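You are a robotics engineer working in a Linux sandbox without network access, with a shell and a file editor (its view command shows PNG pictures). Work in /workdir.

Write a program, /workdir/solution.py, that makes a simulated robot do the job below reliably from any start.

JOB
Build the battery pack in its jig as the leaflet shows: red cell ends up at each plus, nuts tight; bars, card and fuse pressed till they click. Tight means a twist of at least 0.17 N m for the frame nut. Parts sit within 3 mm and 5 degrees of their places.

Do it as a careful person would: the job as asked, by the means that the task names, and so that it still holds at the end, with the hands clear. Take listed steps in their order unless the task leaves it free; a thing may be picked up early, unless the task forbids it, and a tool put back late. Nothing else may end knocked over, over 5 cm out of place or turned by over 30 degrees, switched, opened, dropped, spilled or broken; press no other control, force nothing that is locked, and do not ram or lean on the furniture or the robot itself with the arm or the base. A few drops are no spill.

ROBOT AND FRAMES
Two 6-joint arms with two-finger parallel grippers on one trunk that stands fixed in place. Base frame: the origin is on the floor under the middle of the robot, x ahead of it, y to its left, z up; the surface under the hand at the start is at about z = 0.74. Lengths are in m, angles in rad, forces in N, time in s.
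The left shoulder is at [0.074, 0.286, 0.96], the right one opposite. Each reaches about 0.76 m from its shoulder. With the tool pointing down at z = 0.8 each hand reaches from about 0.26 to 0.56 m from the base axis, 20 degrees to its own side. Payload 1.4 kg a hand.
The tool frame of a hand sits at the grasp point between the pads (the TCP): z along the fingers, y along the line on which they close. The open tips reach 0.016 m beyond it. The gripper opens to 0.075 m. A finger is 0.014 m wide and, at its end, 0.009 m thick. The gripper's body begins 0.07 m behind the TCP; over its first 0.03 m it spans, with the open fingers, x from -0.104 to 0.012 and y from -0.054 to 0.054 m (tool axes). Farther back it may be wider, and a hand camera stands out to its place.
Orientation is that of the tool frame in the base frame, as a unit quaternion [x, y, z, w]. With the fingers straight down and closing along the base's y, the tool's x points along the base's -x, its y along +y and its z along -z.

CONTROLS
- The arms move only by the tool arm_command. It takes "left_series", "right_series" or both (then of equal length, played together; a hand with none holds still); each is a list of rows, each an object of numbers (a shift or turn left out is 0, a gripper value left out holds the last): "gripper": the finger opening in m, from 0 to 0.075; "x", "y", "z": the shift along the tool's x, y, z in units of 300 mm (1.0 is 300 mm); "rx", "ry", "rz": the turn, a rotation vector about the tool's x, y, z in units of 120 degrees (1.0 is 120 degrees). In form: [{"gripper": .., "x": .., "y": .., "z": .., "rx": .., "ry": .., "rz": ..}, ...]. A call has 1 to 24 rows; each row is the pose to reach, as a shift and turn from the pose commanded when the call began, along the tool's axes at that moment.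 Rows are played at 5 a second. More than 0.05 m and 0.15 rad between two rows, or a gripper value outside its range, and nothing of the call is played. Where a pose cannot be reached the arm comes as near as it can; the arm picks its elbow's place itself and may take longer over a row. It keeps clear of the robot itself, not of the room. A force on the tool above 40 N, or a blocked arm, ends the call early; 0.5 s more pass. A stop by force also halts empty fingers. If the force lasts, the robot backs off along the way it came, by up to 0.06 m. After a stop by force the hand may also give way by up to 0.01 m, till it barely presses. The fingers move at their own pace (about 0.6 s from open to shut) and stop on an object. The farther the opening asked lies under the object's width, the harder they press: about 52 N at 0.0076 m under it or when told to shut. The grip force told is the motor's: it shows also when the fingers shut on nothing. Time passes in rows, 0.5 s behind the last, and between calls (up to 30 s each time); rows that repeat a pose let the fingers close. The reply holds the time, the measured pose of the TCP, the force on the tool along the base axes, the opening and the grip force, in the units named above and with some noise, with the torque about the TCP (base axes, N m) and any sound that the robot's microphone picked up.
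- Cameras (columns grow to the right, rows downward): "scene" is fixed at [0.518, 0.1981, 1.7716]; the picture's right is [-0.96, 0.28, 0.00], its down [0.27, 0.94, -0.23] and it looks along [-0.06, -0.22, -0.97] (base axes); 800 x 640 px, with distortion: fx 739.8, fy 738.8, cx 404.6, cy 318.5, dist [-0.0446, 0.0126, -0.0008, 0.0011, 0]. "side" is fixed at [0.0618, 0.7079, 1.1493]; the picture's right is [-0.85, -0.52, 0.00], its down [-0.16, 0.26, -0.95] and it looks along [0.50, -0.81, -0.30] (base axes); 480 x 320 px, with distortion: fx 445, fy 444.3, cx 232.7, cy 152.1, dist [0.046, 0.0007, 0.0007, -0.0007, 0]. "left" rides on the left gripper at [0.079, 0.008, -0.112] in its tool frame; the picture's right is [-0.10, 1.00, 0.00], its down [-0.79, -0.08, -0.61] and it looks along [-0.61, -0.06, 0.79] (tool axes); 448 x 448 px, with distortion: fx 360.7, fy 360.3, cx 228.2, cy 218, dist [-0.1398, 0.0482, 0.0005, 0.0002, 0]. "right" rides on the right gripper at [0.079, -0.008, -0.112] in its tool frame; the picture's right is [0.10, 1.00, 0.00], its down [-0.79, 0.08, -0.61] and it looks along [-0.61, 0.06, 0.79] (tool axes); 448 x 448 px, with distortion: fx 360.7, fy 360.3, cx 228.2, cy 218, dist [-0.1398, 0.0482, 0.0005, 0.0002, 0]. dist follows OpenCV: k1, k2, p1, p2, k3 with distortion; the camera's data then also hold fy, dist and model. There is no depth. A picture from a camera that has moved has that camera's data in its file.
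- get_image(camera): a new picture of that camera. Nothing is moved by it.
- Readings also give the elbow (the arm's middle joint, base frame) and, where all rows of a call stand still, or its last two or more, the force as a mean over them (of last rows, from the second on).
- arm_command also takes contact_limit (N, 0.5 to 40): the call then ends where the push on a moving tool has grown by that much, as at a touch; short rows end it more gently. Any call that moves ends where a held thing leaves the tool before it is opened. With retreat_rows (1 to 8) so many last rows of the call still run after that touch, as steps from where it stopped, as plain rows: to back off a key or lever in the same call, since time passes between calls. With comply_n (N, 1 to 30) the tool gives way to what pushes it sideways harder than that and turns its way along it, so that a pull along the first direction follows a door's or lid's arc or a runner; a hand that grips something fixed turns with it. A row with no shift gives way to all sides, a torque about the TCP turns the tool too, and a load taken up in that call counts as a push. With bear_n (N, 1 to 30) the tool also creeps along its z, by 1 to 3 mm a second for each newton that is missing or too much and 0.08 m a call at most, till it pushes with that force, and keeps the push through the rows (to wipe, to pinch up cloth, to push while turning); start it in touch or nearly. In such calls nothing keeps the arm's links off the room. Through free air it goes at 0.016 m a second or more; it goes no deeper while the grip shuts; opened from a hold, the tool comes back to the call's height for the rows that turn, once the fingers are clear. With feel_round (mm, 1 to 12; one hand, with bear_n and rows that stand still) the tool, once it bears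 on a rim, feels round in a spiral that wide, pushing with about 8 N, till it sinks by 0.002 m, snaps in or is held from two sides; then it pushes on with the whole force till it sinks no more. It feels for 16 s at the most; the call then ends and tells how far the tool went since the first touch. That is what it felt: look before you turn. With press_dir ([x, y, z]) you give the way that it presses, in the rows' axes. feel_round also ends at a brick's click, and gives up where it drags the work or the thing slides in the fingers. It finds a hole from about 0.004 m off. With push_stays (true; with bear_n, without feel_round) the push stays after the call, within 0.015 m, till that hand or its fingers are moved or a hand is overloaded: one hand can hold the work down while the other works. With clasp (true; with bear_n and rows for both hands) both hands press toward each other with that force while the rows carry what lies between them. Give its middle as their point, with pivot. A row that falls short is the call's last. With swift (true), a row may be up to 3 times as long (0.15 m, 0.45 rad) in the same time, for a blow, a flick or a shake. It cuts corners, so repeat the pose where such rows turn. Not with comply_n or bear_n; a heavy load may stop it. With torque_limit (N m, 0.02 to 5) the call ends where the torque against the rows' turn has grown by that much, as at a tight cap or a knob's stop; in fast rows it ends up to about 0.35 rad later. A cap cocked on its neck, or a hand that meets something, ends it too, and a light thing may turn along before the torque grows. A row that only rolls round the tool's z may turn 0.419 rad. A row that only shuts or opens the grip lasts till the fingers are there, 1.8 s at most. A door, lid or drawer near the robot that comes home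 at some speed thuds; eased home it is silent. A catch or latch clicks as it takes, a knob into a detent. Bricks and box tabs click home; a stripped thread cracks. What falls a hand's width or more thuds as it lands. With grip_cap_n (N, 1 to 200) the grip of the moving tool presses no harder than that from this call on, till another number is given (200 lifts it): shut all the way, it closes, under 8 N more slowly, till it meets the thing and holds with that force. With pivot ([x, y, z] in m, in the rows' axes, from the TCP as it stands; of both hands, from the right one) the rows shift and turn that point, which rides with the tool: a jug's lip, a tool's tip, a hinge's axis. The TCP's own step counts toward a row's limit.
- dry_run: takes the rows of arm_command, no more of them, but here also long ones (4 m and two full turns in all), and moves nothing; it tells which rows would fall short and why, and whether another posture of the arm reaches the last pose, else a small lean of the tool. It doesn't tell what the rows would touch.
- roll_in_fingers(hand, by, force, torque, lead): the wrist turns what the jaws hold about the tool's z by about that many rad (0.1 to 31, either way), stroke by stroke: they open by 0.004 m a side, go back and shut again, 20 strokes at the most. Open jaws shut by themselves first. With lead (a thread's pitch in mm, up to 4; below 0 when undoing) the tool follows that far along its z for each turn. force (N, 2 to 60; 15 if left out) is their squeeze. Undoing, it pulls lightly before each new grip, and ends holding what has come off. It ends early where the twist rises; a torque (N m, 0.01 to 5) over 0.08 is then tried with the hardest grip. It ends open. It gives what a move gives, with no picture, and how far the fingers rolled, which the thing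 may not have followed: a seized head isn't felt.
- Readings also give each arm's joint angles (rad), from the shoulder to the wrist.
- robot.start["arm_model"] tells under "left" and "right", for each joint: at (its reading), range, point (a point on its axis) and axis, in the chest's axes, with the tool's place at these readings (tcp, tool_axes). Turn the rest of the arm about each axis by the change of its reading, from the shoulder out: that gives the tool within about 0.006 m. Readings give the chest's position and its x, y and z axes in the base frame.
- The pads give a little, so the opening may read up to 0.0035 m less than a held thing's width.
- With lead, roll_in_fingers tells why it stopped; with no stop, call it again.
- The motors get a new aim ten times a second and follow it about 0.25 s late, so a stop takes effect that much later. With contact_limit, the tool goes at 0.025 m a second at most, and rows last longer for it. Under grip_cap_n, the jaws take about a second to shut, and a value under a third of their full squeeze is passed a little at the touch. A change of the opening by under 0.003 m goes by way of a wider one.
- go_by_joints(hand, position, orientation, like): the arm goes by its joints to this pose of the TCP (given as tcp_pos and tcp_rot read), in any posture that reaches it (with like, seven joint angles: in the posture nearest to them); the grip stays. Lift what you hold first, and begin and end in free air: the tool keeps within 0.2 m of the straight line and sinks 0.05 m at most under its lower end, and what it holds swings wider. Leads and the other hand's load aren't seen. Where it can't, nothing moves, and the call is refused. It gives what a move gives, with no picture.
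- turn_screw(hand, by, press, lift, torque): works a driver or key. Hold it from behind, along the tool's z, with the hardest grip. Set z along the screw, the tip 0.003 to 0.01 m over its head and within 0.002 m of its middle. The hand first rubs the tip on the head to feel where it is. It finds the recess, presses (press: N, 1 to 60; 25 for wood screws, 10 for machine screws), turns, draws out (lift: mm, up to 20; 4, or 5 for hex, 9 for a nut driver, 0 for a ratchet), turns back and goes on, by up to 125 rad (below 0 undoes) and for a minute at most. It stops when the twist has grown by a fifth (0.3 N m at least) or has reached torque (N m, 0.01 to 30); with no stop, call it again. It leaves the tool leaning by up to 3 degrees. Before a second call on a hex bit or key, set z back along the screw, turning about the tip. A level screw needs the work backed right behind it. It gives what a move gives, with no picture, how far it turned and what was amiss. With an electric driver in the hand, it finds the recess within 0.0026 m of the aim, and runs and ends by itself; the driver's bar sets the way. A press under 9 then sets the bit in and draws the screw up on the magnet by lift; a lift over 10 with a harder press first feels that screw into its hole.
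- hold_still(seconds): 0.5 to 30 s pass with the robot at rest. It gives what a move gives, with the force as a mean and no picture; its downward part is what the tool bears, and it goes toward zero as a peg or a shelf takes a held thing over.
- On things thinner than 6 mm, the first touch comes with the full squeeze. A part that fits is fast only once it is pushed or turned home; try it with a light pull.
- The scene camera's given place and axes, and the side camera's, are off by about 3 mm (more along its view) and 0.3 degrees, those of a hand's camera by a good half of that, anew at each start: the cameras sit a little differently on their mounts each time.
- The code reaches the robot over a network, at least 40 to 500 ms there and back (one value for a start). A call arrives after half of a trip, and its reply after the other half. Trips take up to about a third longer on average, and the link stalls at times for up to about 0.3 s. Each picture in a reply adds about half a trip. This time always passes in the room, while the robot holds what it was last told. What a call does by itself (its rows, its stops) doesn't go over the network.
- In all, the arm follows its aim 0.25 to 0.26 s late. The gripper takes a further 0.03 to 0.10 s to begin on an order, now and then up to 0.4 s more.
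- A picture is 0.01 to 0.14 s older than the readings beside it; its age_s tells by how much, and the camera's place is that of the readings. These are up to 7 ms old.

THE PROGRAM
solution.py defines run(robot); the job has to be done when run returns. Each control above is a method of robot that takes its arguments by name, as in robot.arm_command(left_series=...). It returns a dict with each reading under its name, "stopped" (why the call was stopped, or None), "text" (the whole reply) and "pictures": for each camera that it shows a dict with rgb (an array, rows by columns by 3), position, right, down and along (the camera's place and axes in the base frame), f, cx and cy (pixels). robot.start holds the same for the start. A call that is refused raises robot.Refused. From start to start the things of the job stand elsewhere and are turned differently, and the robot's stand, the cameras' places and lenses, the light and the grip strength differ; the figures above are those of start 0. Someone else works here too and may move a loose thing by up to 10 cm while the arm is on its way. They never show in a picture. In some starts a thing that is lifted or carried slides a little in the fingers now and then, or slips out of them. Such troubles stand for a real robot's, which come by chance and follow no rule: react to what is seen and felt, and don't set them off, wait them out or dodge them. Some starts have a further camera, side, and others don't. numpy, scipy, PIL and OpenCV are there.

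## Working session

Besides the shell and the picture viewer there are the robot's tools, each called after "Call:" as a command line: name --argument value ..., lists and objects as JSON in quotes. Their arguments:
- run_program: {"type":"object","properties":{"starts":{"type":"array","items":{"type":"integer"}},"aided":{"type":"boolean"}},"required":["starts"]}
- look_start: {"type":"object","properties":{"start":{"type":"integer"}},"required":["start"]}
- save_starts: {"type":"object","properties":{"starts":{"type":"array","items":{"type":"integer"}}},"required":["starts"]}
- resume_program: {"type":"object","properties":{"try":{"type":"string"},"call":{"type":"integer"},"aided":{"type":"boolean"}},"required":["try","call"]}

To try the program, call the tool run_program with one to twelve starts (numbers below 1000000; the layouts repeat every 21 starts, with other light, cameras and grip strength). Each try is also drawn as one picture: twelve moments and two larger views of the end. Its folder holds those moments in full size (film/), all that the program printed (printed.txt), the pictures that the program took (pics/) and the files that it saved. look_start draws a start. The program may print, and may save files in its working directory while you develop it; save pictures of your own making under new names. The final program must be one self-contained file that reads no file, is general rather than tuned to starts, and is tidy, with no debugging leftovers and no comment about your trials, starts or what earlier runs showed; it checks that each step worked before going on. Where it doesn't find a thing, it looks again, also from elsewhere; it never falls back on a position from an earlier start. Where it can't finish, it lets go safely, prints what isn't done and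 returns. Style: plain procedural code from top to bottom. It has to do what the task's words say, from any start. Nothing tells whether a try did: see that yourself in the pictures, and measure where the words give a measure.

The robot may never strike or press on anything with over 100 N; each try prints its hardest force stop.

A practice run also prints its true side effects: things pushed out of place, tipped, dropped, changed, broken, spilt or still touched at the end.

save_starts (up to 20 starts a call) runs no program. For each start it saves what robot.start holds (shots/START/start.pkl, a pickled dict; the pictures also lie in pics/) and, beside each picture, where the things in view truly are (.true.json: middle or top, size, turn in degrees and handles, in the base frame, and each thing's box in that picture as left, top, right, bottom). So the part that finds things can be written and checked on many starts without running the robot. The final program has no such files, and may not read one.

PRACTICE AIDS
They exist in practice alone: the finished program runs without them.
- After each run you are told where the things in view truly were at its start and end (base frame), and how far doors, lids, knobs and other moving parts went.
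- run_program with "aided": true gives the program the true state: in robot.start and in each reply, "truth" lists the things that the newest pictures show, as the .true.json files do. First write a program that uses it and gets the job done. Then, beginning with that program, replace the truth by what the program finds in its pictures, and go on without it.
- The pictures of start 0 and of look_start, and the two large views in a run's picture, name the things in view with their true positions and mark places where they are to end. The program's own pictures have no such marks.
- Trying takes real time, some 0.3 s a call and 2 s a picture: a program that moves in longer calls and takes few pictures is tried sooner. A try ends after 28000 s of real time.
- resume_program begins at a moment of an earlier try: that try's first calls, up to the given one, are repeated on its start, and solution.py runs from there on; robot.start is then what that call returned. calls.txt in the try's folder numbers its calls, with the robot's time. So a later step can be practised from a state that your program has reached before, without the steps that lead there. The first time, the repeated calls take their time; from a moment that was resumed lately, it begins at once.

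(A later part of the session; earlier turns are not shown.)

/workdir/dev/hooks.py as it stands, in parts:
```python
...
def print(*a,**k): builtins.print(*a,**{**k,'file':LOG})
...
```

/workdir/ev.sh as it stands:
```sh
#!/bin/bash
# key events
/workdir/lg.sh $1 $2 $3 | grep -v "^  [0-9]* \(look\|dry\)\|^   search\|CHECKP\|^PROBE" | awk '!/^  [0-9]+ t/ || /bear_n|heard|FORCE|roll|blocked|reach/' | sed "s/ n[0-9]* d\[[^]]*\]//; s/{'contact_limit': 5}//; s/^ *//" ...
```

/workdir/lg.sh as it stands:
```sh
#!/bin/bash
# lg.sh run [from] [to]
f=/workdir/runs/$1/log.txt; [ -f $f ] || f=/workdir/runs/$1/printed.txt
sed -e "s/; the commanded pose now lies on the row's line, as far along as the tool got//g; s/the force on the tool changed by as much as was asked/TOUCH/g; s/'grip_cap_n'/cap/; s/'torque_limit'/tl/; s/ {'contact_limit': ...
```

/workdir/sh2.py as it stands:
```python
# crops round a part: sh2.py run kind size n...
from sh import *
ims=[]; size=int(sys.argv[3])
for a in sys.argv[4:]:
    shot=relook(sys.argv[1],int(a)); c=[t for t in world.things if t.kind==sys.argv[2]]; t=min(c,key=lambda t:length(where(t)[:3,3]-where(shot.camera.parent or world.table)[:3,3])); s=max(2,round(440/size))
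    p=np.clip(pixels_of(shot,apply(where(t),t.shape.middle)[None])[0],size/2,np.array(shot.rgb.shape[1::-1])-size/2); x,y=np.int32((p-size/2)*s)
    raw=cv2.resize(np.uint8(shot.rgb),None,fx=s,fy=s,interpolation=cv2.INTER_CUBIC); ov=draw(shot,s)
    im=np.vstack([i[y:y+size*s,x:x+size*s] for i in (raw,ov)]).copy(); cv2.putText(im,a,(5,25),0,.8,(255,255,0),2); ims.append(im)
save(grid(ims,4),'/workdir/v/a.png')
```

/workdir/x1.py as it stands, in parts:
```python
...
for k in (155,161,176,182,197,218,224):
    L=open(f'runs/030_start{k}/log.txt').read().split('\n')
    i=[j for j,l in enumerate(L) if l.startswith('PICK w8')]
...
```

```bash
cd /workdir && OMP_NUM_THREADS=1 python sh2.py 031_start266 fuse 200 191 194 199 218; grep -n "rack" -A12 src/b_parts.py | head -60
```

```text
45:    "cell rack": [box(50, 100.1, (0, 21.7), "wood"), *screws(44, 94, 21.7)]
46-    + [rod(x, y, 10.3, skin(21.7)) for x, y in RACK_HOLES],
47:    "card rack": [box(50, 40, (0, 16.9), "wood"), *screws(44, 34, 16.9), box((-26.9, -23.1), 31.8, skin(16.9))]
48-    + [box((27.5, 31.1), (b * 3.3, b * 12.8), skin(16.9)) for b in BOTH],
49-    "holder": [box(28.1, 122, (0, 17.7), "grey"), box((-21, -17.3), (-65.6, -4.3), skin(17.7))]
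50-    + [box((-20.8, -17.6), (y - 4, y + 4), skin(17.7)) for y in (42.1, 58.1)]
51-    + [rod(ROW, y, 9.5, skin(17.7)) for y in POCKETS]
52-    + [rod(ROW, y, 6.45, (17.7, 61), "grey") for y in POSTS]
53-    + [rod(ROW, y, 2.9, (61, 88)) for y in POSTS],
54-    "frame": [box(15.15, 121.9, (0, 12.3), "grey")]
55-    + [rod(0, y, 4.8, skin(12.3)) for y in POCKETS] + [rod(0, y, 3.8, skin(12.3)) for y in POSTS]
56-    + [box((a * 10.85, a * 15.25), y, skin(12.3), colour) for a in BOTH for y, colour in STRIPES]
57-    + [box(skin(a * 15.15), y, (0, 12.3), colour) for a in BOTH for y, colour in STRIPES],
58-    "plus cell": cell((58.1, 63.1), rod(0, 0, 8, skin(64.8), "red"), rod(0, 0, 3.5, skin(64.9))),
59-    "minus cell": cell((1.7, 6.7), rod(0, 0, 7.55, skin(64.8), "silver")),
```

View /workdir/v/a.png

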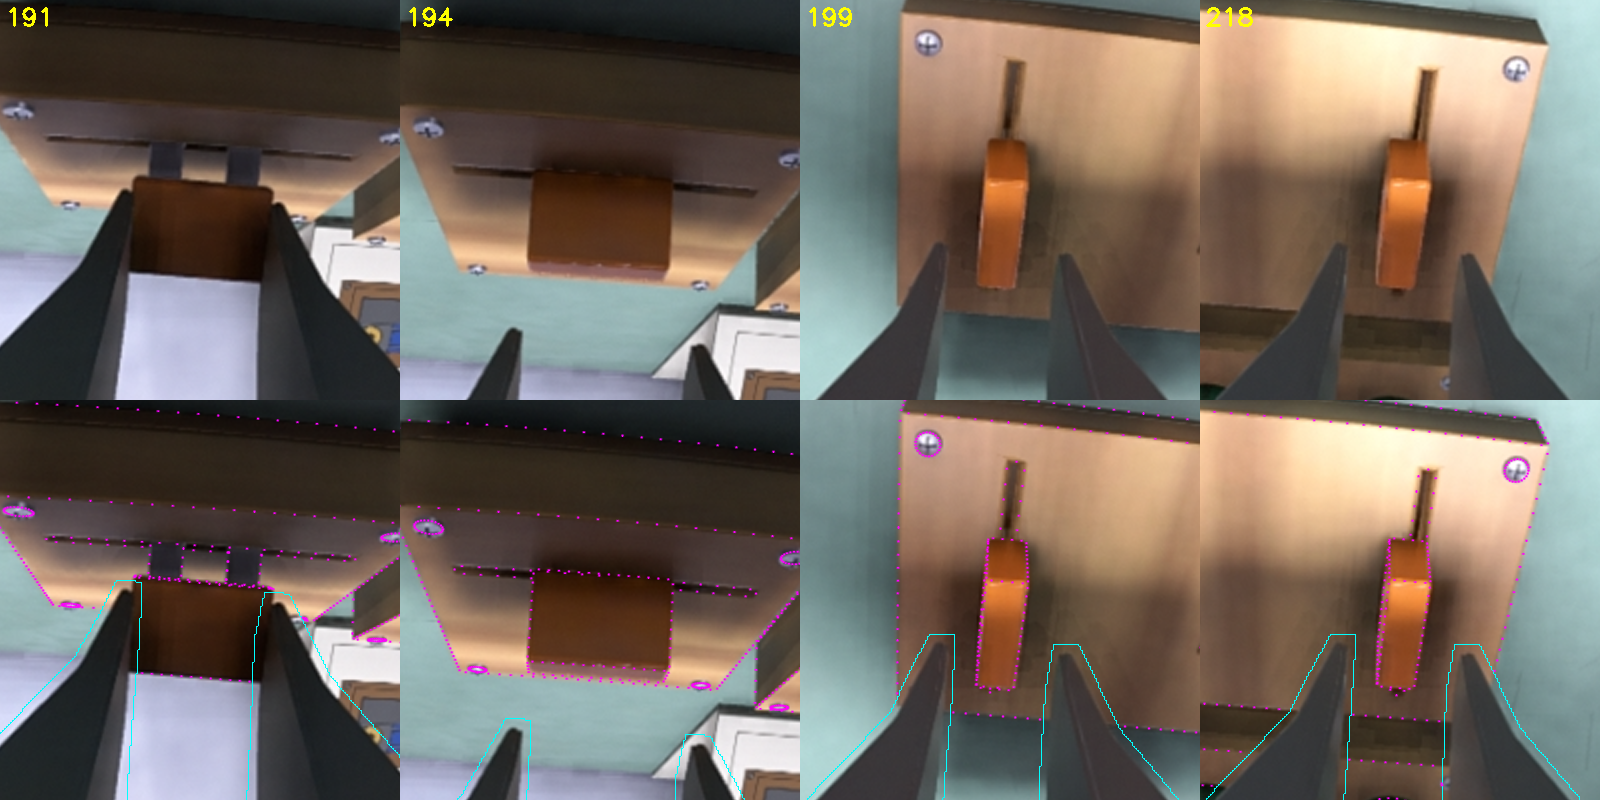

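```bash
cd /workdir && sed -n '/^def feel_way/,/^def leave_on/p' src_030/j_skills.py; grep -n "AIMS" src_030/j_skills.py; ls runs | tail -40; cat dev/exp1.py 2>/dev/null | head -40; cat x3.py
```

```text
def feel_way(arm, spot):
    """Slides the held part about on the rim of its spot, with a light push, till it drops in."""
    if arm.held.kind != "holder":
        bear_down(arm, 8, feel_round=4)
        return
    for _ in range(3):
        if standing_out(arm.held, spot) > 3.2:
            back = offset(where(arm.held), pose_of(spot))[:3] * (1, 1, 0)
            shifts = np.sign(back[1]) * ZIGZAG + np.minimum(np.linspace(0, 4, 24), 1)[:, None] * back
            bear_down(arm, 4, shifts @ pose_of(spot)[:3, :3].T)


def sink_in(arm, spot):
    """Lowers the held part into a spot, and aims anew where it stays on the rim."""
    thing, clicks, rim = arm.held, world.clicks, spot.depth + bool(spot.short)
    # A cell's foot can be seen only while it is above its neighbours, and a long part may have tipped.
    high = thing.kind.endswith(("cell", "holder", "frame")) and np.isfinite(strain(arm, hand_over(arm, spot, 70)))
    entry = 70 if high else spot.depth + 20
    travel(arm, hand_over(arm, spot, entry))
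    for aim in PECKS.get(thing.kind, AIMS[:5]):
        line_up(arm, spot, aim, rim)
        lower(arm, standing_out(thing, spot) + (2 if thing.kind == "holder" else 0.5) - spot.short)
        if standing_out(thing, spot) > spot.rest and thing.kind not in PECKS:
            feel_way(arm, spot)
        look(arm)
        if is_in(thing, spot, spot.rest) or world.clicks > clicks:
            return
        rim = np.clip(standing_out(thing, spot) - 1, rim, spot.depth + 4)
        lift(arm, (entry if thing.kind.endswith("cell") else rim + 9) - standing_out(thing, spot))
    raise Trouble(f"the {thing.kind} does not go into its place")


def leave_on(arm, base):
6:AIMS = np.array([(0, 0), (-1.3, 0), (1.3, 0), (0, 1.2), (0, -1.2), (-2.6, 0), (2.6, 0), (-1.3, 1.2), (1.3, -1.2),
10:PECKS = {"plus cell": AIMS[[0, 0, 1, 2, 3, 4]], "minus cell": AIMS[[0, 0, 1, 2, 3, 4]],
11:         "card": AIMS - (0.7, 0), "fuse": AIMS - (0.7, 0)}
128:    for aim in PECKS.get(thing.kind, AIMS[:5]):
028_start4
028_start5
028_start7
028_start8
029_start126
029_start127
029_start128
029_start130
029_start131
029_start133
029_start134
029_start135
029_start137
029_start139
029_start140
029_start143
030_start147
030_start151
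030_start155
030_start156
030_start160
030_start161
030_start176
030_start182
030_start197
030_start203
030_start218
030_start224
031_start168
031_start171
031_start172
031_start177
031_start181
031_start185
031_start239
031_start245
031_start260
031_start266
031_start281
031_start287
_sink1=sink_in
K=np.arange(1,25)
WIG=np.c_[3.5*np.sin(K*np.pi/12),4*np.sin(K*np.pi/3),0*K]
def leaned(spot,f):
    lean=offset(spot.local,spot.held)[4]*f
    return Record(**vars(spot)|{'held':spot.local@pose((0,0,3),(0,lean,0))@pose((0,0,-3))})
def sink_in(arm,spot):
    thing=arm.held
    if thing.kind in LEANS and spot.base.kind=='holder' and thing.kind not in D.tested:
        D.tested.append(thing.kind); face=thing.width<10; rng=np.random.default_rng(D.n); rim=spot.depth+bool(spot.short)+1
        travel(arm,hand_over(arm,spot,spot.depth+20)); c0=world.clicks
        for f,m in ([(.65,'F'),(.65,'W'),(1,'F'),(.65,'F'),(.65,'W'),(.65,'f')] if face else [(1,'W'),(1,'f'),(1,'W'),(1,'f'),(1,'W'),(1,'f')]):
            s=leaned(spot,f); aim=rng.uniform(-1.3,1.3,2)
            line_up(arm,s,aim,rim); lower(arm,standing_out(thing,s)-(4 if face or thing.kind=='card' else 7)); h0=standing_out(thing,s); r0=rel(thing,s); l0=thing.local
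            if h0>8:
                if m=='W': bear_down(arm,3,WIG@pose_of(s)[:3,:3].T)
                else: bear_down(arm,8 if m=='F' else 3,feel_round=4)
            h1=standing_out(thing,s); look(arm); h2=standing_out(thing,s)
            print(f'TRIAL {thing.kind} {"face" if face else "edge"} {f} {m} n{D.n} h {h0:.1f} {h1:.1f} {h2:.1f}',r0,'->',rel(thing,s),'slid',six(offset(l0,thing.local)))
            if world.clicks>c0: return
            lift(arm,rim+9-h2)
        if face: spot.held=leaned(spot,.65).held
    _sink1(arm,spot)
D.tested=[]
import glob,re,sys,numpy as np
import cv2
rows=[]
for f in sorted(glob.glob('runs/02[2-9]*/log.txt')+glob.glob('runs/03*/log.txt')):
    L=open(f).read().split('\n'); w=None
    for i,l in enumerate(L):
        if l.startswith('PICK'):
            m=re.match(r'PICK w(\d+) to (\w+)',l); w=(int(m[1]),m[2]) if m else None; k=0
        m=re.match(r'\s+lower (card|fuse) \[(.*?)\] -> \[(.*?)\]\[(.*?)\]',l)
        if m and w and w[1]=='holder':
            a,b,r=(list(map(float,m[j].split())) for j in (2,3,4)); k+=1
            rows.append((f.split('/')[1],m[1],w[0]>10,k,*a,*b,*r))
import pickle; pickle.dump(rows,open('v/pecks.pkl','wb'))
im=np.full((1000,1000,3),255,np.uint8)
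for j,(kind,edge) in enumerate((('card',1),('fuse',1),('card',0),('fuse',0))):
    R=[r for r in rows if r[1]==kind and r[2]==edge]; ox,oy=250+500*(j%2),250+500*(j//2)
    thr=10 if kind=='card' else 8.5
    ok=[r[9]<thr for r in R]; print(kind,edge,len(R),np.mean(ok),'first',np.mean([o for o,r in zip(ok,R) if r[3]==1]), 'mean ok',np.mean([r[4:6] for r,o in zip(R,ok) if o],0),'end',np.mean([r[7:9] for r,o in zip(R,ok) if o],0))
    for g in range(-5,6):
        cv2.line(im,(ox+45*g,oy-230),(ox+45*g,oy+230),(0,0,0) if g==0 else (220,220,220)); cv2.line(im,(ox-230,oy+45*g),(ox+230,oy+45*g),(0,0,0) if g==0 else (220,220,220))
    for r,o in zip(R,ok): cv2.circle(im,(int(ox+45*r[4]),int(oy-45*r[5])),4,(0,160,0) if o else (0,0,255),-1)
    cv2.putText(im,f'{kind} {"edge" if edge else "face"}',(ox-230,oy-210),0,.7,(0,0,0),2)
cv2.imwrite('v/a.png',im)
```

```bash
cd /workdir && for k in 245 287 239 281 260; do echo == $k; W=150 ./ev.sh 031_start$k | grep -n "PICK\|PUT\|TROUBLE\|SEAT\|FORCE\|THUMB\|heard" | cut -c1-150; done
```

```text
== 245
1:PICK w56 to jig lean 0.00 holder right at[458.7 -14.2 737.8] cost 0.7 legs 1 pitch 20/20 pad[0.0 0 11.0]
8:SEAT hold 111 real 354
9:PICK w6 to holder lean -0.23 card right at[444.9 -424.2 742.5] cost 48.4 legs 1 pitch 5/5 pad[0.0 0 34.0]
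35:THUMB card left z [ 0.17  0.   -0.98] x [0.98 0.   0.17]
36:127 t254 l got[-0.1 -0.1 -2.3] F[0.5 -3.4 -0.5] gap0.0 TOUCH heard: snap TOUCH
37:SEAT card 148 real 622
38:PICK w28 to node lean 0.00 fuse right at[554.3 -269.1 741.5] cost 44.8 legs 2 pitch 20/20 pad[-7.6 0 22.0]
39:PUT fuse [464.0 -114.8 741.8]
41:PICK w28 to card rack lean 0.28 fuse right at[464.6 -114.8 741.8] cost 29.8 legs 1 pitch -20/70 pad[-7.6 0 26.0]
42:PUT fuse [445.8 -423.5 743.1]
55:PICK w9 to holder lean 0.28 fuse right at[444.9 -423.4 743.1] cost 47.9 legs 1 pitch 5/5 pad[0.0 0 26.0]
81:THUMB fuse left z [-0. -0. -1.] x [ 0.98  0.17 -0.  ]
82:292 t538 l got[0.6 1.5 -9.3] F[-4.7 0.5 24.3] gap0.0 {'bear_n': 25}  heard: snap
83:SEAT fuse 285 real 1016
== 287
1:PICK w56 to jig lean 0.00 holder right at[459.7 -5.3 736.1] cost 0.7 legs 1 pitch 20/20 pad[0.0 0 11.0]
10:SEAT hold 115 real 352
11:PICK w6 to holder lean -0.23 card right at[444.7 -414.7 740.5] cost 48.7 legs 1 pitch 5/5 pad[0.0 0 37.0]
37:THUMB card left z [ 0.38 -0.66 -0.64] x [-0.32  0.56 -0.77]
38:139 t258 l got[21.6 -39.7 -23.4] F[-2.9 4.0 20.6] gap0.0 {'bear_n': 25}  heard: snap
39:SEAT card 149 real 621
40:PICK w28 to node lean 0.00 fuse right at[554.5 -260.1 740.9] cost 45.2 legs 2 pitch 25/25 pad[-7.6 0 22.0]
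41:PUT fuse [410.8 9.2 741.0]
43:PICK w28 to card rack lean 0.28 fuse right at[410.2 9.0 741.1] cost 29.3 legs 1 pitch -20/70 pad[-7.6 0 26.0]
44:PUT fuse [445.8 -414.7 742.4]
51:PICK w9 to holder lean 0.28 fuse right at[445.8 -414.8 742.3] cost 48.2 legs 1 pitch 10/10 pad[0.0 0 29.0]
52:TROUBLE the right hand is held up
54:PICK w9 to holder lean 0.28 fuse right at[447.0 -414.2 742.3] cost 48.6 legs 1 pitch 1/0 pad[0.0 0 29.0]
80:THUMB fuse left z [-0.17 -0.03 -0.98] x [ 0.97  0.17 -0.17]
82:TROUBLE the fuse is not fast in its place
86:TROUBLE the fuse is stuck in the pack
89:THUMB fuse left z [ 0.34  0.06 -0.94] x [0.93 0.16 0.34]
91:TROUBLE the fuse is not fast in its place
94:THUMB fuse left z [ 0.32  0.12 -0.94] x [0.88 0.32 0.34]
95:337 t569 l got[13.2 1.7 -15.2] F[-4.7 0.3 22.5] gap0.0 {'bear_n': 25}  heard: snap
96:SEAT fuse 310 real 1065
== 239
1:PICK w56 to jig lean 0.00 holder left at[443.5 47.9 739.7] cost 0.5 legs 1 pitch 20/20 pad[0.0 0 11.0]
14:SEAT hold 145 real 402
15:PICK w6 to holder lean -0.23 card right at[446.9 -418.9 744.2] cost 48.4 legs 1 pitch 5/5 pad[0.0 0 34.0]
18:TROUBLE the right hand is held up
20:PUT card [448.1 -418.4 744.3]
70:TROUBLE the card does not go into its place
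71:PUT card [447.8 -418.2 744.5]
72:220 t385 r got[-22.3 12.9 -3.9] F[1.8 -0.9 0.1] gap0.0  the held thing left the tool heard: thud the held thing left the too
73:TROUBLE the card slipped out of the fingers
75:PICK w61 to node lean -0.00 card right at[362.4 -409.3 743.3] cost 38.4 legs 2 pitch 15/15 pad[7.0 0 30.0]
76:PUT card [364.9 -381.6 743.3]
78:PICK w61 to card rack lean -0.23 card right at[365.7 -380.3 743.3] cost 28.4 legs 1 pitch -20/70 pad[7.0 0 30.0]
79:PUT card [447.6 -418.1 744.5]
129:TROUBLE the card does not go into its place
131:PUT card [447.6 -418.0 744.8]
180:TROUBLE the card does not go into its place
181:PUT card [447.6 -418.0 744.9]
== 281
1:PICK w56 to jig lean 0.00 holder left at[435.8 26.3 735.5] cost 0.5 legs 1 pitch 20/20 pad[0.0 0 11.0]
18:SEAT hold 148 real 389
19:PICK w6 to holder lean -0.23 card right at[442.7 -439.0 740.0] cost 48.4 legs 1 pitch 5/5 pad[0.0 0 34.0]
69:THUMB card left z [ 0.34  0.   -0.94] x [0.94 0.   0.34]
70:223 t395 l got[0.7 0.6 -3.7] F[-0.5 -0.3 0.8] gap0.1 TOUCH heard: snap TOUCH
71:SEAT card 250 real 830
72:PICK w28 to card rack lean -0.28 fuse right at[379.2 -303.1 740.2] cost 29.3 legs 1 pitch -15/75 pad[7.6 0 22.0]
73:PUT fuse [443.7 -439.0 741.2]
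82:PUT fuse [443.5 -438.8 741.2]
90:PUT fuse [443.4 -438.8 741.2]
99:PUT fuse [443.4 -438.9 741.1]
107:PUT fuse [443.3 -438.9 741.0]
116:PUT fuse [443.3 -438.9 741.0]
124:PUT fuse [443.2 -438.9 741.0]
133:PUT fuse [443.2 -439.0 740.9]
140:PICK w9 to holder lean -0.28 fuse right at[443.4 -437.6 742.4] cost 51.1 legs 1 pitch 10/9 pad[0.0 0 26.0]
== 260
1:PICK w56 to jig lean 0.00 holder left at[452.5 51.8 735.6] cost 0.5 legs 1 pitch 20/20 pad[0.0 0 11.0]
8:SEAT hold 118 real 345
9:PICK w6 to holder lean -0.23 card right at[460.0 -415.1 740.2] cost 48.8 legs 1 pitch 0/0 pad[0.0 0 37.0]
53:THUMB card left z [ 0.17  0.   -0.98] x [0.98 0.   0.17]
54:194 t329 l got[0.9 -0.5 -1.4] F[-1.2 3.2 0] gap0.0 TOUCH heard: snap TOUCH
55:SEAT card 214 real 782
56:PICK w28 to card rack lean -0.28 fuse right at[396.1 -278.7 741.0] cost 28.8 legs 1 pitch -20/70 pad[7.6 0 26.0]
57:PUT fuse [460.3 -414.2 742.5]
80:271 t442 r got[1.5 -1.2 -0.6] F[-4.1 -0.3 10.1] gap27.7 {'bear_n': 3} FORCE 41 N  FORCE 41 N
86:288 t460 r got[0.6 -1.3 -1.4] F[0.5 -0.7 6.5] gap27.7 {'bear_n': 3} FORCE 48 N  FORCE 48 N
92:296 t469 r got[-4.0 -3.3 4.4] F[-1.2 0.5 4.7] gap27.7  FORCE 45 N  FORCE 45 N
93:TROUBLE the right arm was stopped: FORCE 45 N
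95:PUT fuse [346.7 -407.6 741.0]
97:PICK w28 to card rack lean -0.28 fuse right at[346.6 -408.7 740.8] cost 31.9 legs 1 pitch -15/75 pad[5.2 0 22.0]
98:PUT fuse [460.3 -414.1 742.1]
105:PICK w9 to holder lean -0.28 fuse right at[459.0 -413.8 742.0] cost 48.5 legs 1 pitch 5/5 pad[0.0 0 29.0]
120:TROUBLE the right hand is held up
122:PUT fuse [460.2 -414.0 741.8]
130:PICK w9 to holder lean -0.28 fuse right at[460.6 -413.4 741.6] cost 48.2 legs 1 pitch 5/5 pad[0.0 0 29.0]
179:TROUBLE the fuse does not go into its place
181:PUT fuse [460.2 -414.0 742.0]
```

```bash
cd /workdir && grep -H "^TRIAL card edge\|^TRIAL fuse edge" runs/030*/log.txt | sed 's/runs\/030_start//; s/\/log.txt:TRIAL//; s/-0\.0\b/0/g' | cut -c1-170; OMP_NUM_THREADS=1 python x3.py
```

```text
147 card edge 1 W n64 h 3.4 3.4 2.8 [-0.2 -0.6 3.3][-0.1 -0.2 -0.1] -> [-0.1 0.0 2.8][-0.1 -0.2 -0.2] slid [0.3 0 0.2 0 -0.1 0]
147 card edge 1 f n80 h 15.5 15.1 15.3 [7.2 0.3 15.0][0.8 -2.4 -0.9] -> [5.9 -3.7 14.2][1.8 -5.8 -2.0] slid [-0.4 0 0 0.0 0.3 0]
147 card edge 1 W n95 h 14.6 14.2 14.6 [7.3 2.6 14.2][0.6 -2.0 -0.5] -> [18.0 2.9 13.8][1.2 -5.3 -1.9] slid [-0.2 0 0 0 0.1 0.0]
147 card edge 1 f n107 h 14.8 12.8 13.6 [9.6 0.1 14.4][0.4 -2.5 -0.9] -> [8.9 -7.3 13.2][0.2 -6.1 -2.4] slid [-0.2 0 -0.1 0.0 0.3 -0.1]
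147 card edge 1 W n125 h 15.0 14.8 14.7 [12.8 4.3 14.5][0.8 -2.8 -0.9] -> [26.4 5.5 13.7][1.3 -6.4 -2.2] slid [0.0 0 -0.1 0.0 0.1 -0.1]
147 card edge 1 f n139 h 14.7 13.3 13.9 [6.1 1.7 14.2][0.7 -2.1 -0.9] -> [7.6 -5.7 13.3][0.5 -6.1 -1.7] slid [-0.2 0 0 0.0 0.3 0]
147 fuse edge 1 W n261 h 11.1 5.4 5.7 [-0.2 0.4 11.1][0.2 -0.4 -0.3] -> [0.4 -0.2 5.4][0.8 -2.6 -1.2] slid [0.2 0.0 0.1 0.0 -0.1 0.0]
147 fuse edge 1 f n274 h 8.0 2.7 5.3 [-1.4 1.3 8.0][0.1 0.1 0] -> [9.4 0.1 3.8][4.2 -11.1 -0.3] slid [7.8 -0.1 1.5 -0.2 -7.0 0.1]
147 fuse edge 1 W n293 h 8.8 0.9 1.7 [2.7 0.0 8.7][0.3 -0.4 -0.1] -> [7.9 0.2 1.4][0.6 -2.9 -1.5] slid [0.1 0 0.1 0.0 -0.2 0.0]
151 card edge 1 W n110 h 5.0 5.0 5.5 [2.4 -0.2 4.8][0.3 0.0 0.1] -> [0.9 -0.5 5.2][0.4 -0.3 0.1] slid [0.3 0 0 0 -0.5 0.0]
151 card edge 1 f n119 h 4.4 4.4 3.9 [1.0 0.3 4.2][-0.3 -0.1 0.2] -> [0.2 -0.4 3.8][-0.2 0.1 0.1] slid [-0.1 0.0 -0.4 0.0 0.1 0]
151 card edge 1 W n136 h 13.2 12.9 14.8 [4.3 1.6 13.1][0.2 -1.1 -0.7] -> [9.9 2.3 14.5][0.4 -1.1 -1.7] slid [-0.6 0.1 1.8 0.1 2.1 0]
151 card edge 1 f n148 h 12.2 0.2 1.0 [2.8 -0.8 12.1][0.2 -0.9 -0.1] -> [-0.1 0.3 0.9][0.1 -0.7 -0.2] slid [-1.2 0.0 1.4 0.0 1.4 0]
151 fuse edge 1 W n193 h 9.4 2.1 2.5 [1.5 -0.6 9.2][-0.4 -0.6 0.1] -> [2.3 -0.3 2.1][1.0 -2.2 0.2] slid [0.4 0 0.2 0 -0.2 0]
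151 fuse edge 1 f n202 h 8.6 1.4 1.0 [-0.1 -2.2 8.4][-0.7 -0.3 0] -> [2.9 -0.4 0.5][-1.0 -4.0 0.4] slid [0.1 0.0 -0.1 0.0 0 0.0]
156 card edge 1 W n66 h 14.7 13.8 13.6 [5.9 1.3 14.4][0.4 -1.4 -0.7] -> [10.3 0.5 13.3][0.1 -3.9 -1.6] slid [0 0.0 0.1 0.0 -0.3 0.0]
156 card edge 1 f n81 h 14.4 15.1 15.4 [3.5 -0.7 14.2][0.2 -1.3 -0.5] -> [2.7 -7.0 14.3][1.9 -3.7 0.1] slid [0 0.0 0 0.0 -0.1 0]
156 card edge 1 W n97 h 15.1 14.0 13.6 [5.3 1.8 14.8][0.4 -1.8 -0.8] -> [10.0 -0.1 13.4][0.1 -3.5 -1.7] slid [0 0.0 0.0 0 0 0.0]
156 card edge 1 f n111 h 14.8 13.3 13.8 [7.0 3.2 14.3][0.9 -2.3 -0.9] -> [4.4 0.0 13.4][0.3 -5.1 -1.4] slid [-0.2 0.0 0 0 0.3 0.0]
156 card edge 1 W n125 h 14.5 13.5 13.7 [5.6 1.3 14.3][0.2 -1.8 -0.8] -> [9.6 -0.5 13.4][0.1 -3.4 -1.6] slid [0.0 0.0 0.0 0.0 -0.1 0.0]
156 card edge 1 f n140 h 14.7 13.2 13.8 [5.1 1.7 14.4][0.3 -2.2 -0.7] -> [4.0 -3.8 13.4][0.3 -4.9 -0.9] slid [-0.2 0.0 -0.1 0.0 0.2 0.0]
160 card edge 1 W n64 h 14.3 13.5 14.8 [11.9 4.7 13.7][1.1 -3.3 -0.7] -> [22.8 6.4 13.8][1.8 -6.3 -1.5] slid [-0.1 -0.1 -0.1 -0.1 0.2 -0.1]
160 card edge 1 f n77 h 14.1 14.8 16.0 [12.2 1.7 13.6][1.0 -2.8 -0.8] -> [15.0 -1.6 14.4][2.7 -5.7 -2.5] slid [-0.1 0 -0.1 -0.1 0 0.0]
160 card edge 1 W n92 h 13.9 13.3 14.2 [7.5 2.7 13.5][0.7 -2.1 -0.4] -> [17.7 4.5 13.6][0.8 -5.2 -1.1] slid [-0.1 0 0 0 0.0 0.0]
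160 card edge 1 f n101 h 13.9 13.0 14.4 [6.7 -0.9 13.5][0.8 -2.2 -0.9] -> [13.5 1.7 13.7][1.0 -4.9 -4.6] slid [0 0 0 0 0 0.0]
160 card edge 1 W n114 h 13.5 13.1 14.3 [7.8 2.0 13.2][0.5 -2.4 -0.6] -> [17.7 4.1 13.7][0.9 -5.3 -1.3] slid [0.0 0 0 0 0 0.0]
160 card edge 1 f n126 h 14.2 13.1 14.5 [9.9 1.1 13.7][1.0 -2.6 -1.0] -> [11.7 -6.1 13.7][1.1 -6.0 -2.7] slid [0.0 0.0 0.0 0.0 -0.1 0]
160 fuse edge 1 W n311 h 9.8 3.7 4.1 [0.9 0.7 9.7][-0.3 -0.3 -0.3] -> [1.7 0.5 3.6][-1.7 -2.1 0.0] slid [0.0 0 0.1 -0.1 -0.1 0.0]
160 fuse edge 1 f n323 h 8.9 1.3 1.4 [-0.3 0.4 8.8][0.3 0.2 -0.3] -> [0.7 0.8 0.4][3.1 -3.4 -0.3] slid [0.1 0.0 0.0 0.0 -0.1 0.0]
card 1 225 0.1511111111111111 first 0.17391304347826086 mean ok [-1.43529412 -0.10882353] end [-1.16470588 -0.45882353]
fuse 1 87 0.25287356321839083 first 0.125 mean ok [-0.17272727  0.19090909] end [1.         0.18181818]
card 0 320 0.15625 first 0.30303030303030304 mean ok [-0.26   0.086] end [0.132 0.216]
fuse 0 97 0.12371134020618557 first 0.06666666666666667 mean ok [-0.35   0.275] end [-0.28333333  0.2       ]
```

View /workdir/v/a.png

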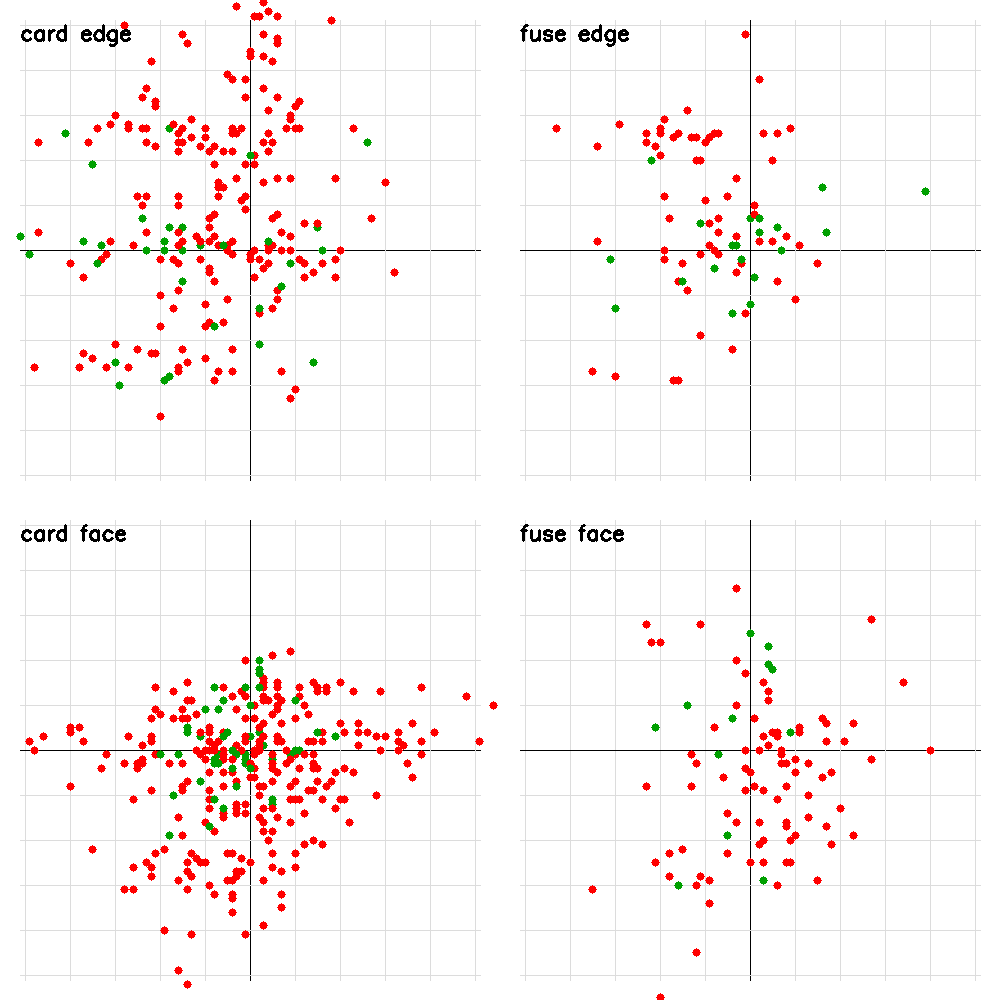

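```bash
cd /workdir && cat > x4.py <<'E'
import glob,re,sys
for f in sorted(sum((glob.glob(f'runs/{p}*/log.txt') for p in sys.argv[2:]),[])):
    L=open(f).read().split('\n'); w=None; out=[]
    for i,l in enumerate(L):
        if l.startswith('PICK'):
            m=re.match(r'PICK w(\d+) to (\w+).* lean (\S+) (\w+ ?\w*) (left|right).*pitch (\S+)',l); w=m
            if m and sys.argv[1] in m[4]: out.append(f'\n   w{m[1]} {m[2]} {m[3]} {m[5]} {m[6]}:')
        m=re.match(r'\s+(lower|bear_down) (%s) \[(.*?)\] -> \[(.*?)\]\[(.*?)\]'%sys.argv[1],l)
        if m:
            a,b,r=(list(map(float,m[j].split())) for j in (3,4,5))
            out.append(f'({a[0]:.1f},{a[1]:.1f}>{b[0]:.1f},{b[1]:.1f} z{b[2]:.0f} y{r[2]:.1f})' if m[1]=='lower' else f'B(z{b[2]:.0f})')
        if l.startswith('SEAT '+sys.argv[1]): out.append('SEAT')
    if out: print(f.split('/')[1],' '.join(out))
E
python x4.py card 024 029 | grep -v "w6 " | cut -c1-700
```

```text
024_start107 (-0.8,-1.0>-0.6,-0.5 z1 y-0.1) B(z-1) SEAT
024_start109 (-1.3,-0.7>-1.3,-0.2 z14 y0.1) (-1.3,-0.2>-1.4,-0.5 z13 y0.3) (-2.2,0.5>-1.7,0.5 z13 y0.1) (-1.7,0.5>-1.8,-0.0 z12 y0.1) (1.0,0.4>2.8,1.1 z14 y0.2) (2.8,1.1>3.3,2.1 z14 y0.2) (-1.2,1.3>0.8,2.3 z14 y-0.1) (0.8,2.3>1.4,2.3 z14 y-0.1) (-0.6,-0.9>2.6,1.7 z14 y-0.0) (2.6,1.7>2.5,1.1 z14 y-0.3) (-1.5,-1.5>-1.6,-1.9 z13 y-0.1) (-1.6,-1.9>-2.0,-1.3 z13 y-0.0) (1.8,-0.4>4.9,1.1 z14 y-0.3) (4.9,1.1>5.4,0.6 z14 y-0.3) (0.1,-0.1>-0.8,0.4 z19 y-0.3) (-0.8,0.4>-0.4,-0.0 z18 y-0.2) (1.2,-0.3>4.1,0.1 z14 y-0.1) (4.1,0.1>3.7,1.5 z14 y0.1) (-1.5,-2.9>-1.5,-2.9 z17 y0.3) (-1.5,-2.9>0.3,-1.6 z14 y0.2) (-0.3,-0.0>7.9,8.9 z15 y-0.2) (7.9,8.9>8.2,9.3 z15 y-0.1) (0.7,2.3>0.1,1.1 z14 y-0.3) (0.1,1.1>2.1
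024_start112 (-1.1,-1.3>-0.8,-0.6 z0 y0.1) SEAT
024_start113 SEAT
024_start114 (-0.9,0.0>2.0,1.1 z14 y-0.0) (2.0,1.1>2.0,1.3 z14 y-0.1) (-2.1,-0.1>-1.1,-0.1 z12 y-0.2) (-1.1,-0.1>-1.0,-1.2 z11 y-0.1) (0.2,-2.0>0.1,-1.2 z12 y0.0) (0.1,-1.2>0.8,-0.8 z4 y0.2) B(z-1) SEAT
024_start117 (-0.2,-0.0>8.8,1.7 z14 y-0.7) (8.8,1.7>9.5,1.6 z14 y-0.8) (-1.9,0.3>-2.2,0.9 z-0 y-0.0) SEAT
024_start120 (-0.5,-0.2>-0.8,0.3 z2 y0.1) (-0.8,0.3>-0.4,0.2 z-0 y0.1) SEAT
024_start124 (-0.8,0.4>0.0,0.2 z14 y0.1) (0.0,0.2>0.1,0.3 z1 y0.4) B(z-4) SEAT
029_start126 
   w60 holder 0.00 right 43/45: (-0.5,0.1>12.4,0.9 z13 y-0.8) (-1.8,0.5>-0.9,0.2 z1 y-0.1) B(z-1) SEAT
029_start127 
   w60 holder 0.00 right 38/40: (-0.7,0.1>-0.8,-0.8 z13 y-0.0) (-1.9,0.2>-2.1,0.5 z2 y0.1) B(z-0) SEAT
029_start128 
   w60 node 0.00 right 11/10: (0.9,0.6>1.6,0.7 z-1 y0.2) 
   w60 holder 0.23 right -15/75: (-1.5,0.0>0.0,0.6 z7 y0.1) SEAT
029_start130 
029_start131 
   w60 holder 0.00 right 43/45: (-1.1,0.1>-1.1,0.4 z1 y0.3) B(z-1) SEAT
029_start134 
029_start135 
   w60 holder 0.00 right 54/55: (-0.9,-0.4>4.5,-0.7 z14 y-0.4) (-2.3,0.4>-2.0,-1.5 z13 y-0.2) (0.5,0.1>5.6,0.3 z14 y-0.6) (-0.8,0.8>4.2,2.6 z14 y-0.4) (-1.0,-1.7>3.2,-1.2 z14 y-0.7) (-3.3,-0.2>1.5,-0.5 z14 y-0.8) (2.0,0.0>5.9,1.2 z14 y-0.4) (-2.3,1.2>0.9,1.3 z14 y-0.2) (0.6,-1.1>4.7,-0.6 z14 y-0.9) (-2.0,-1.7>2.3,-1.2 z14 y-0.6) (0.2,-0.2>4.7,0.5 z14 y-0.9) (-5.1,0.3>-3.3,-1.0 z4 y-0.2) B(z-0) SEAT
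029_start137 
   w60 holder 0.00 right 39/40: 
   w60 node 0.00 right 29/-10:
029_start139 
   w60 holder 0.00 right 44/45: (-0.8,0.3>4.9,1.7 z14 y-0.6) (-1.6,0.4>-1.1,0.4 z13 y0.3) (0.9,0.3>10.3,2.8 z14 y-0.1) (-0.6,2.2>6.2,3.6 z13 y-0.7) (-0.9,-0.5>6.3,-0.9 z14 y-0.4) (-3.3,0.1>-2.1,0.3 z1 y-0.0) B(z-1) SEAT
029_start140 
   w60 node 0.00 right 11/10: (-0.3,-0.2>-0.1,0.9 z-1 y0.4) 
   w60 card 0.23 right -25/65: (-1.0,0.2>3.0,-0.7 z9 y-0.2) (-3.2,-0.8>3.8,-3.0 z13 y-0.2) (0.1,0.3>3.5,0.3 z9 y0.0)
```

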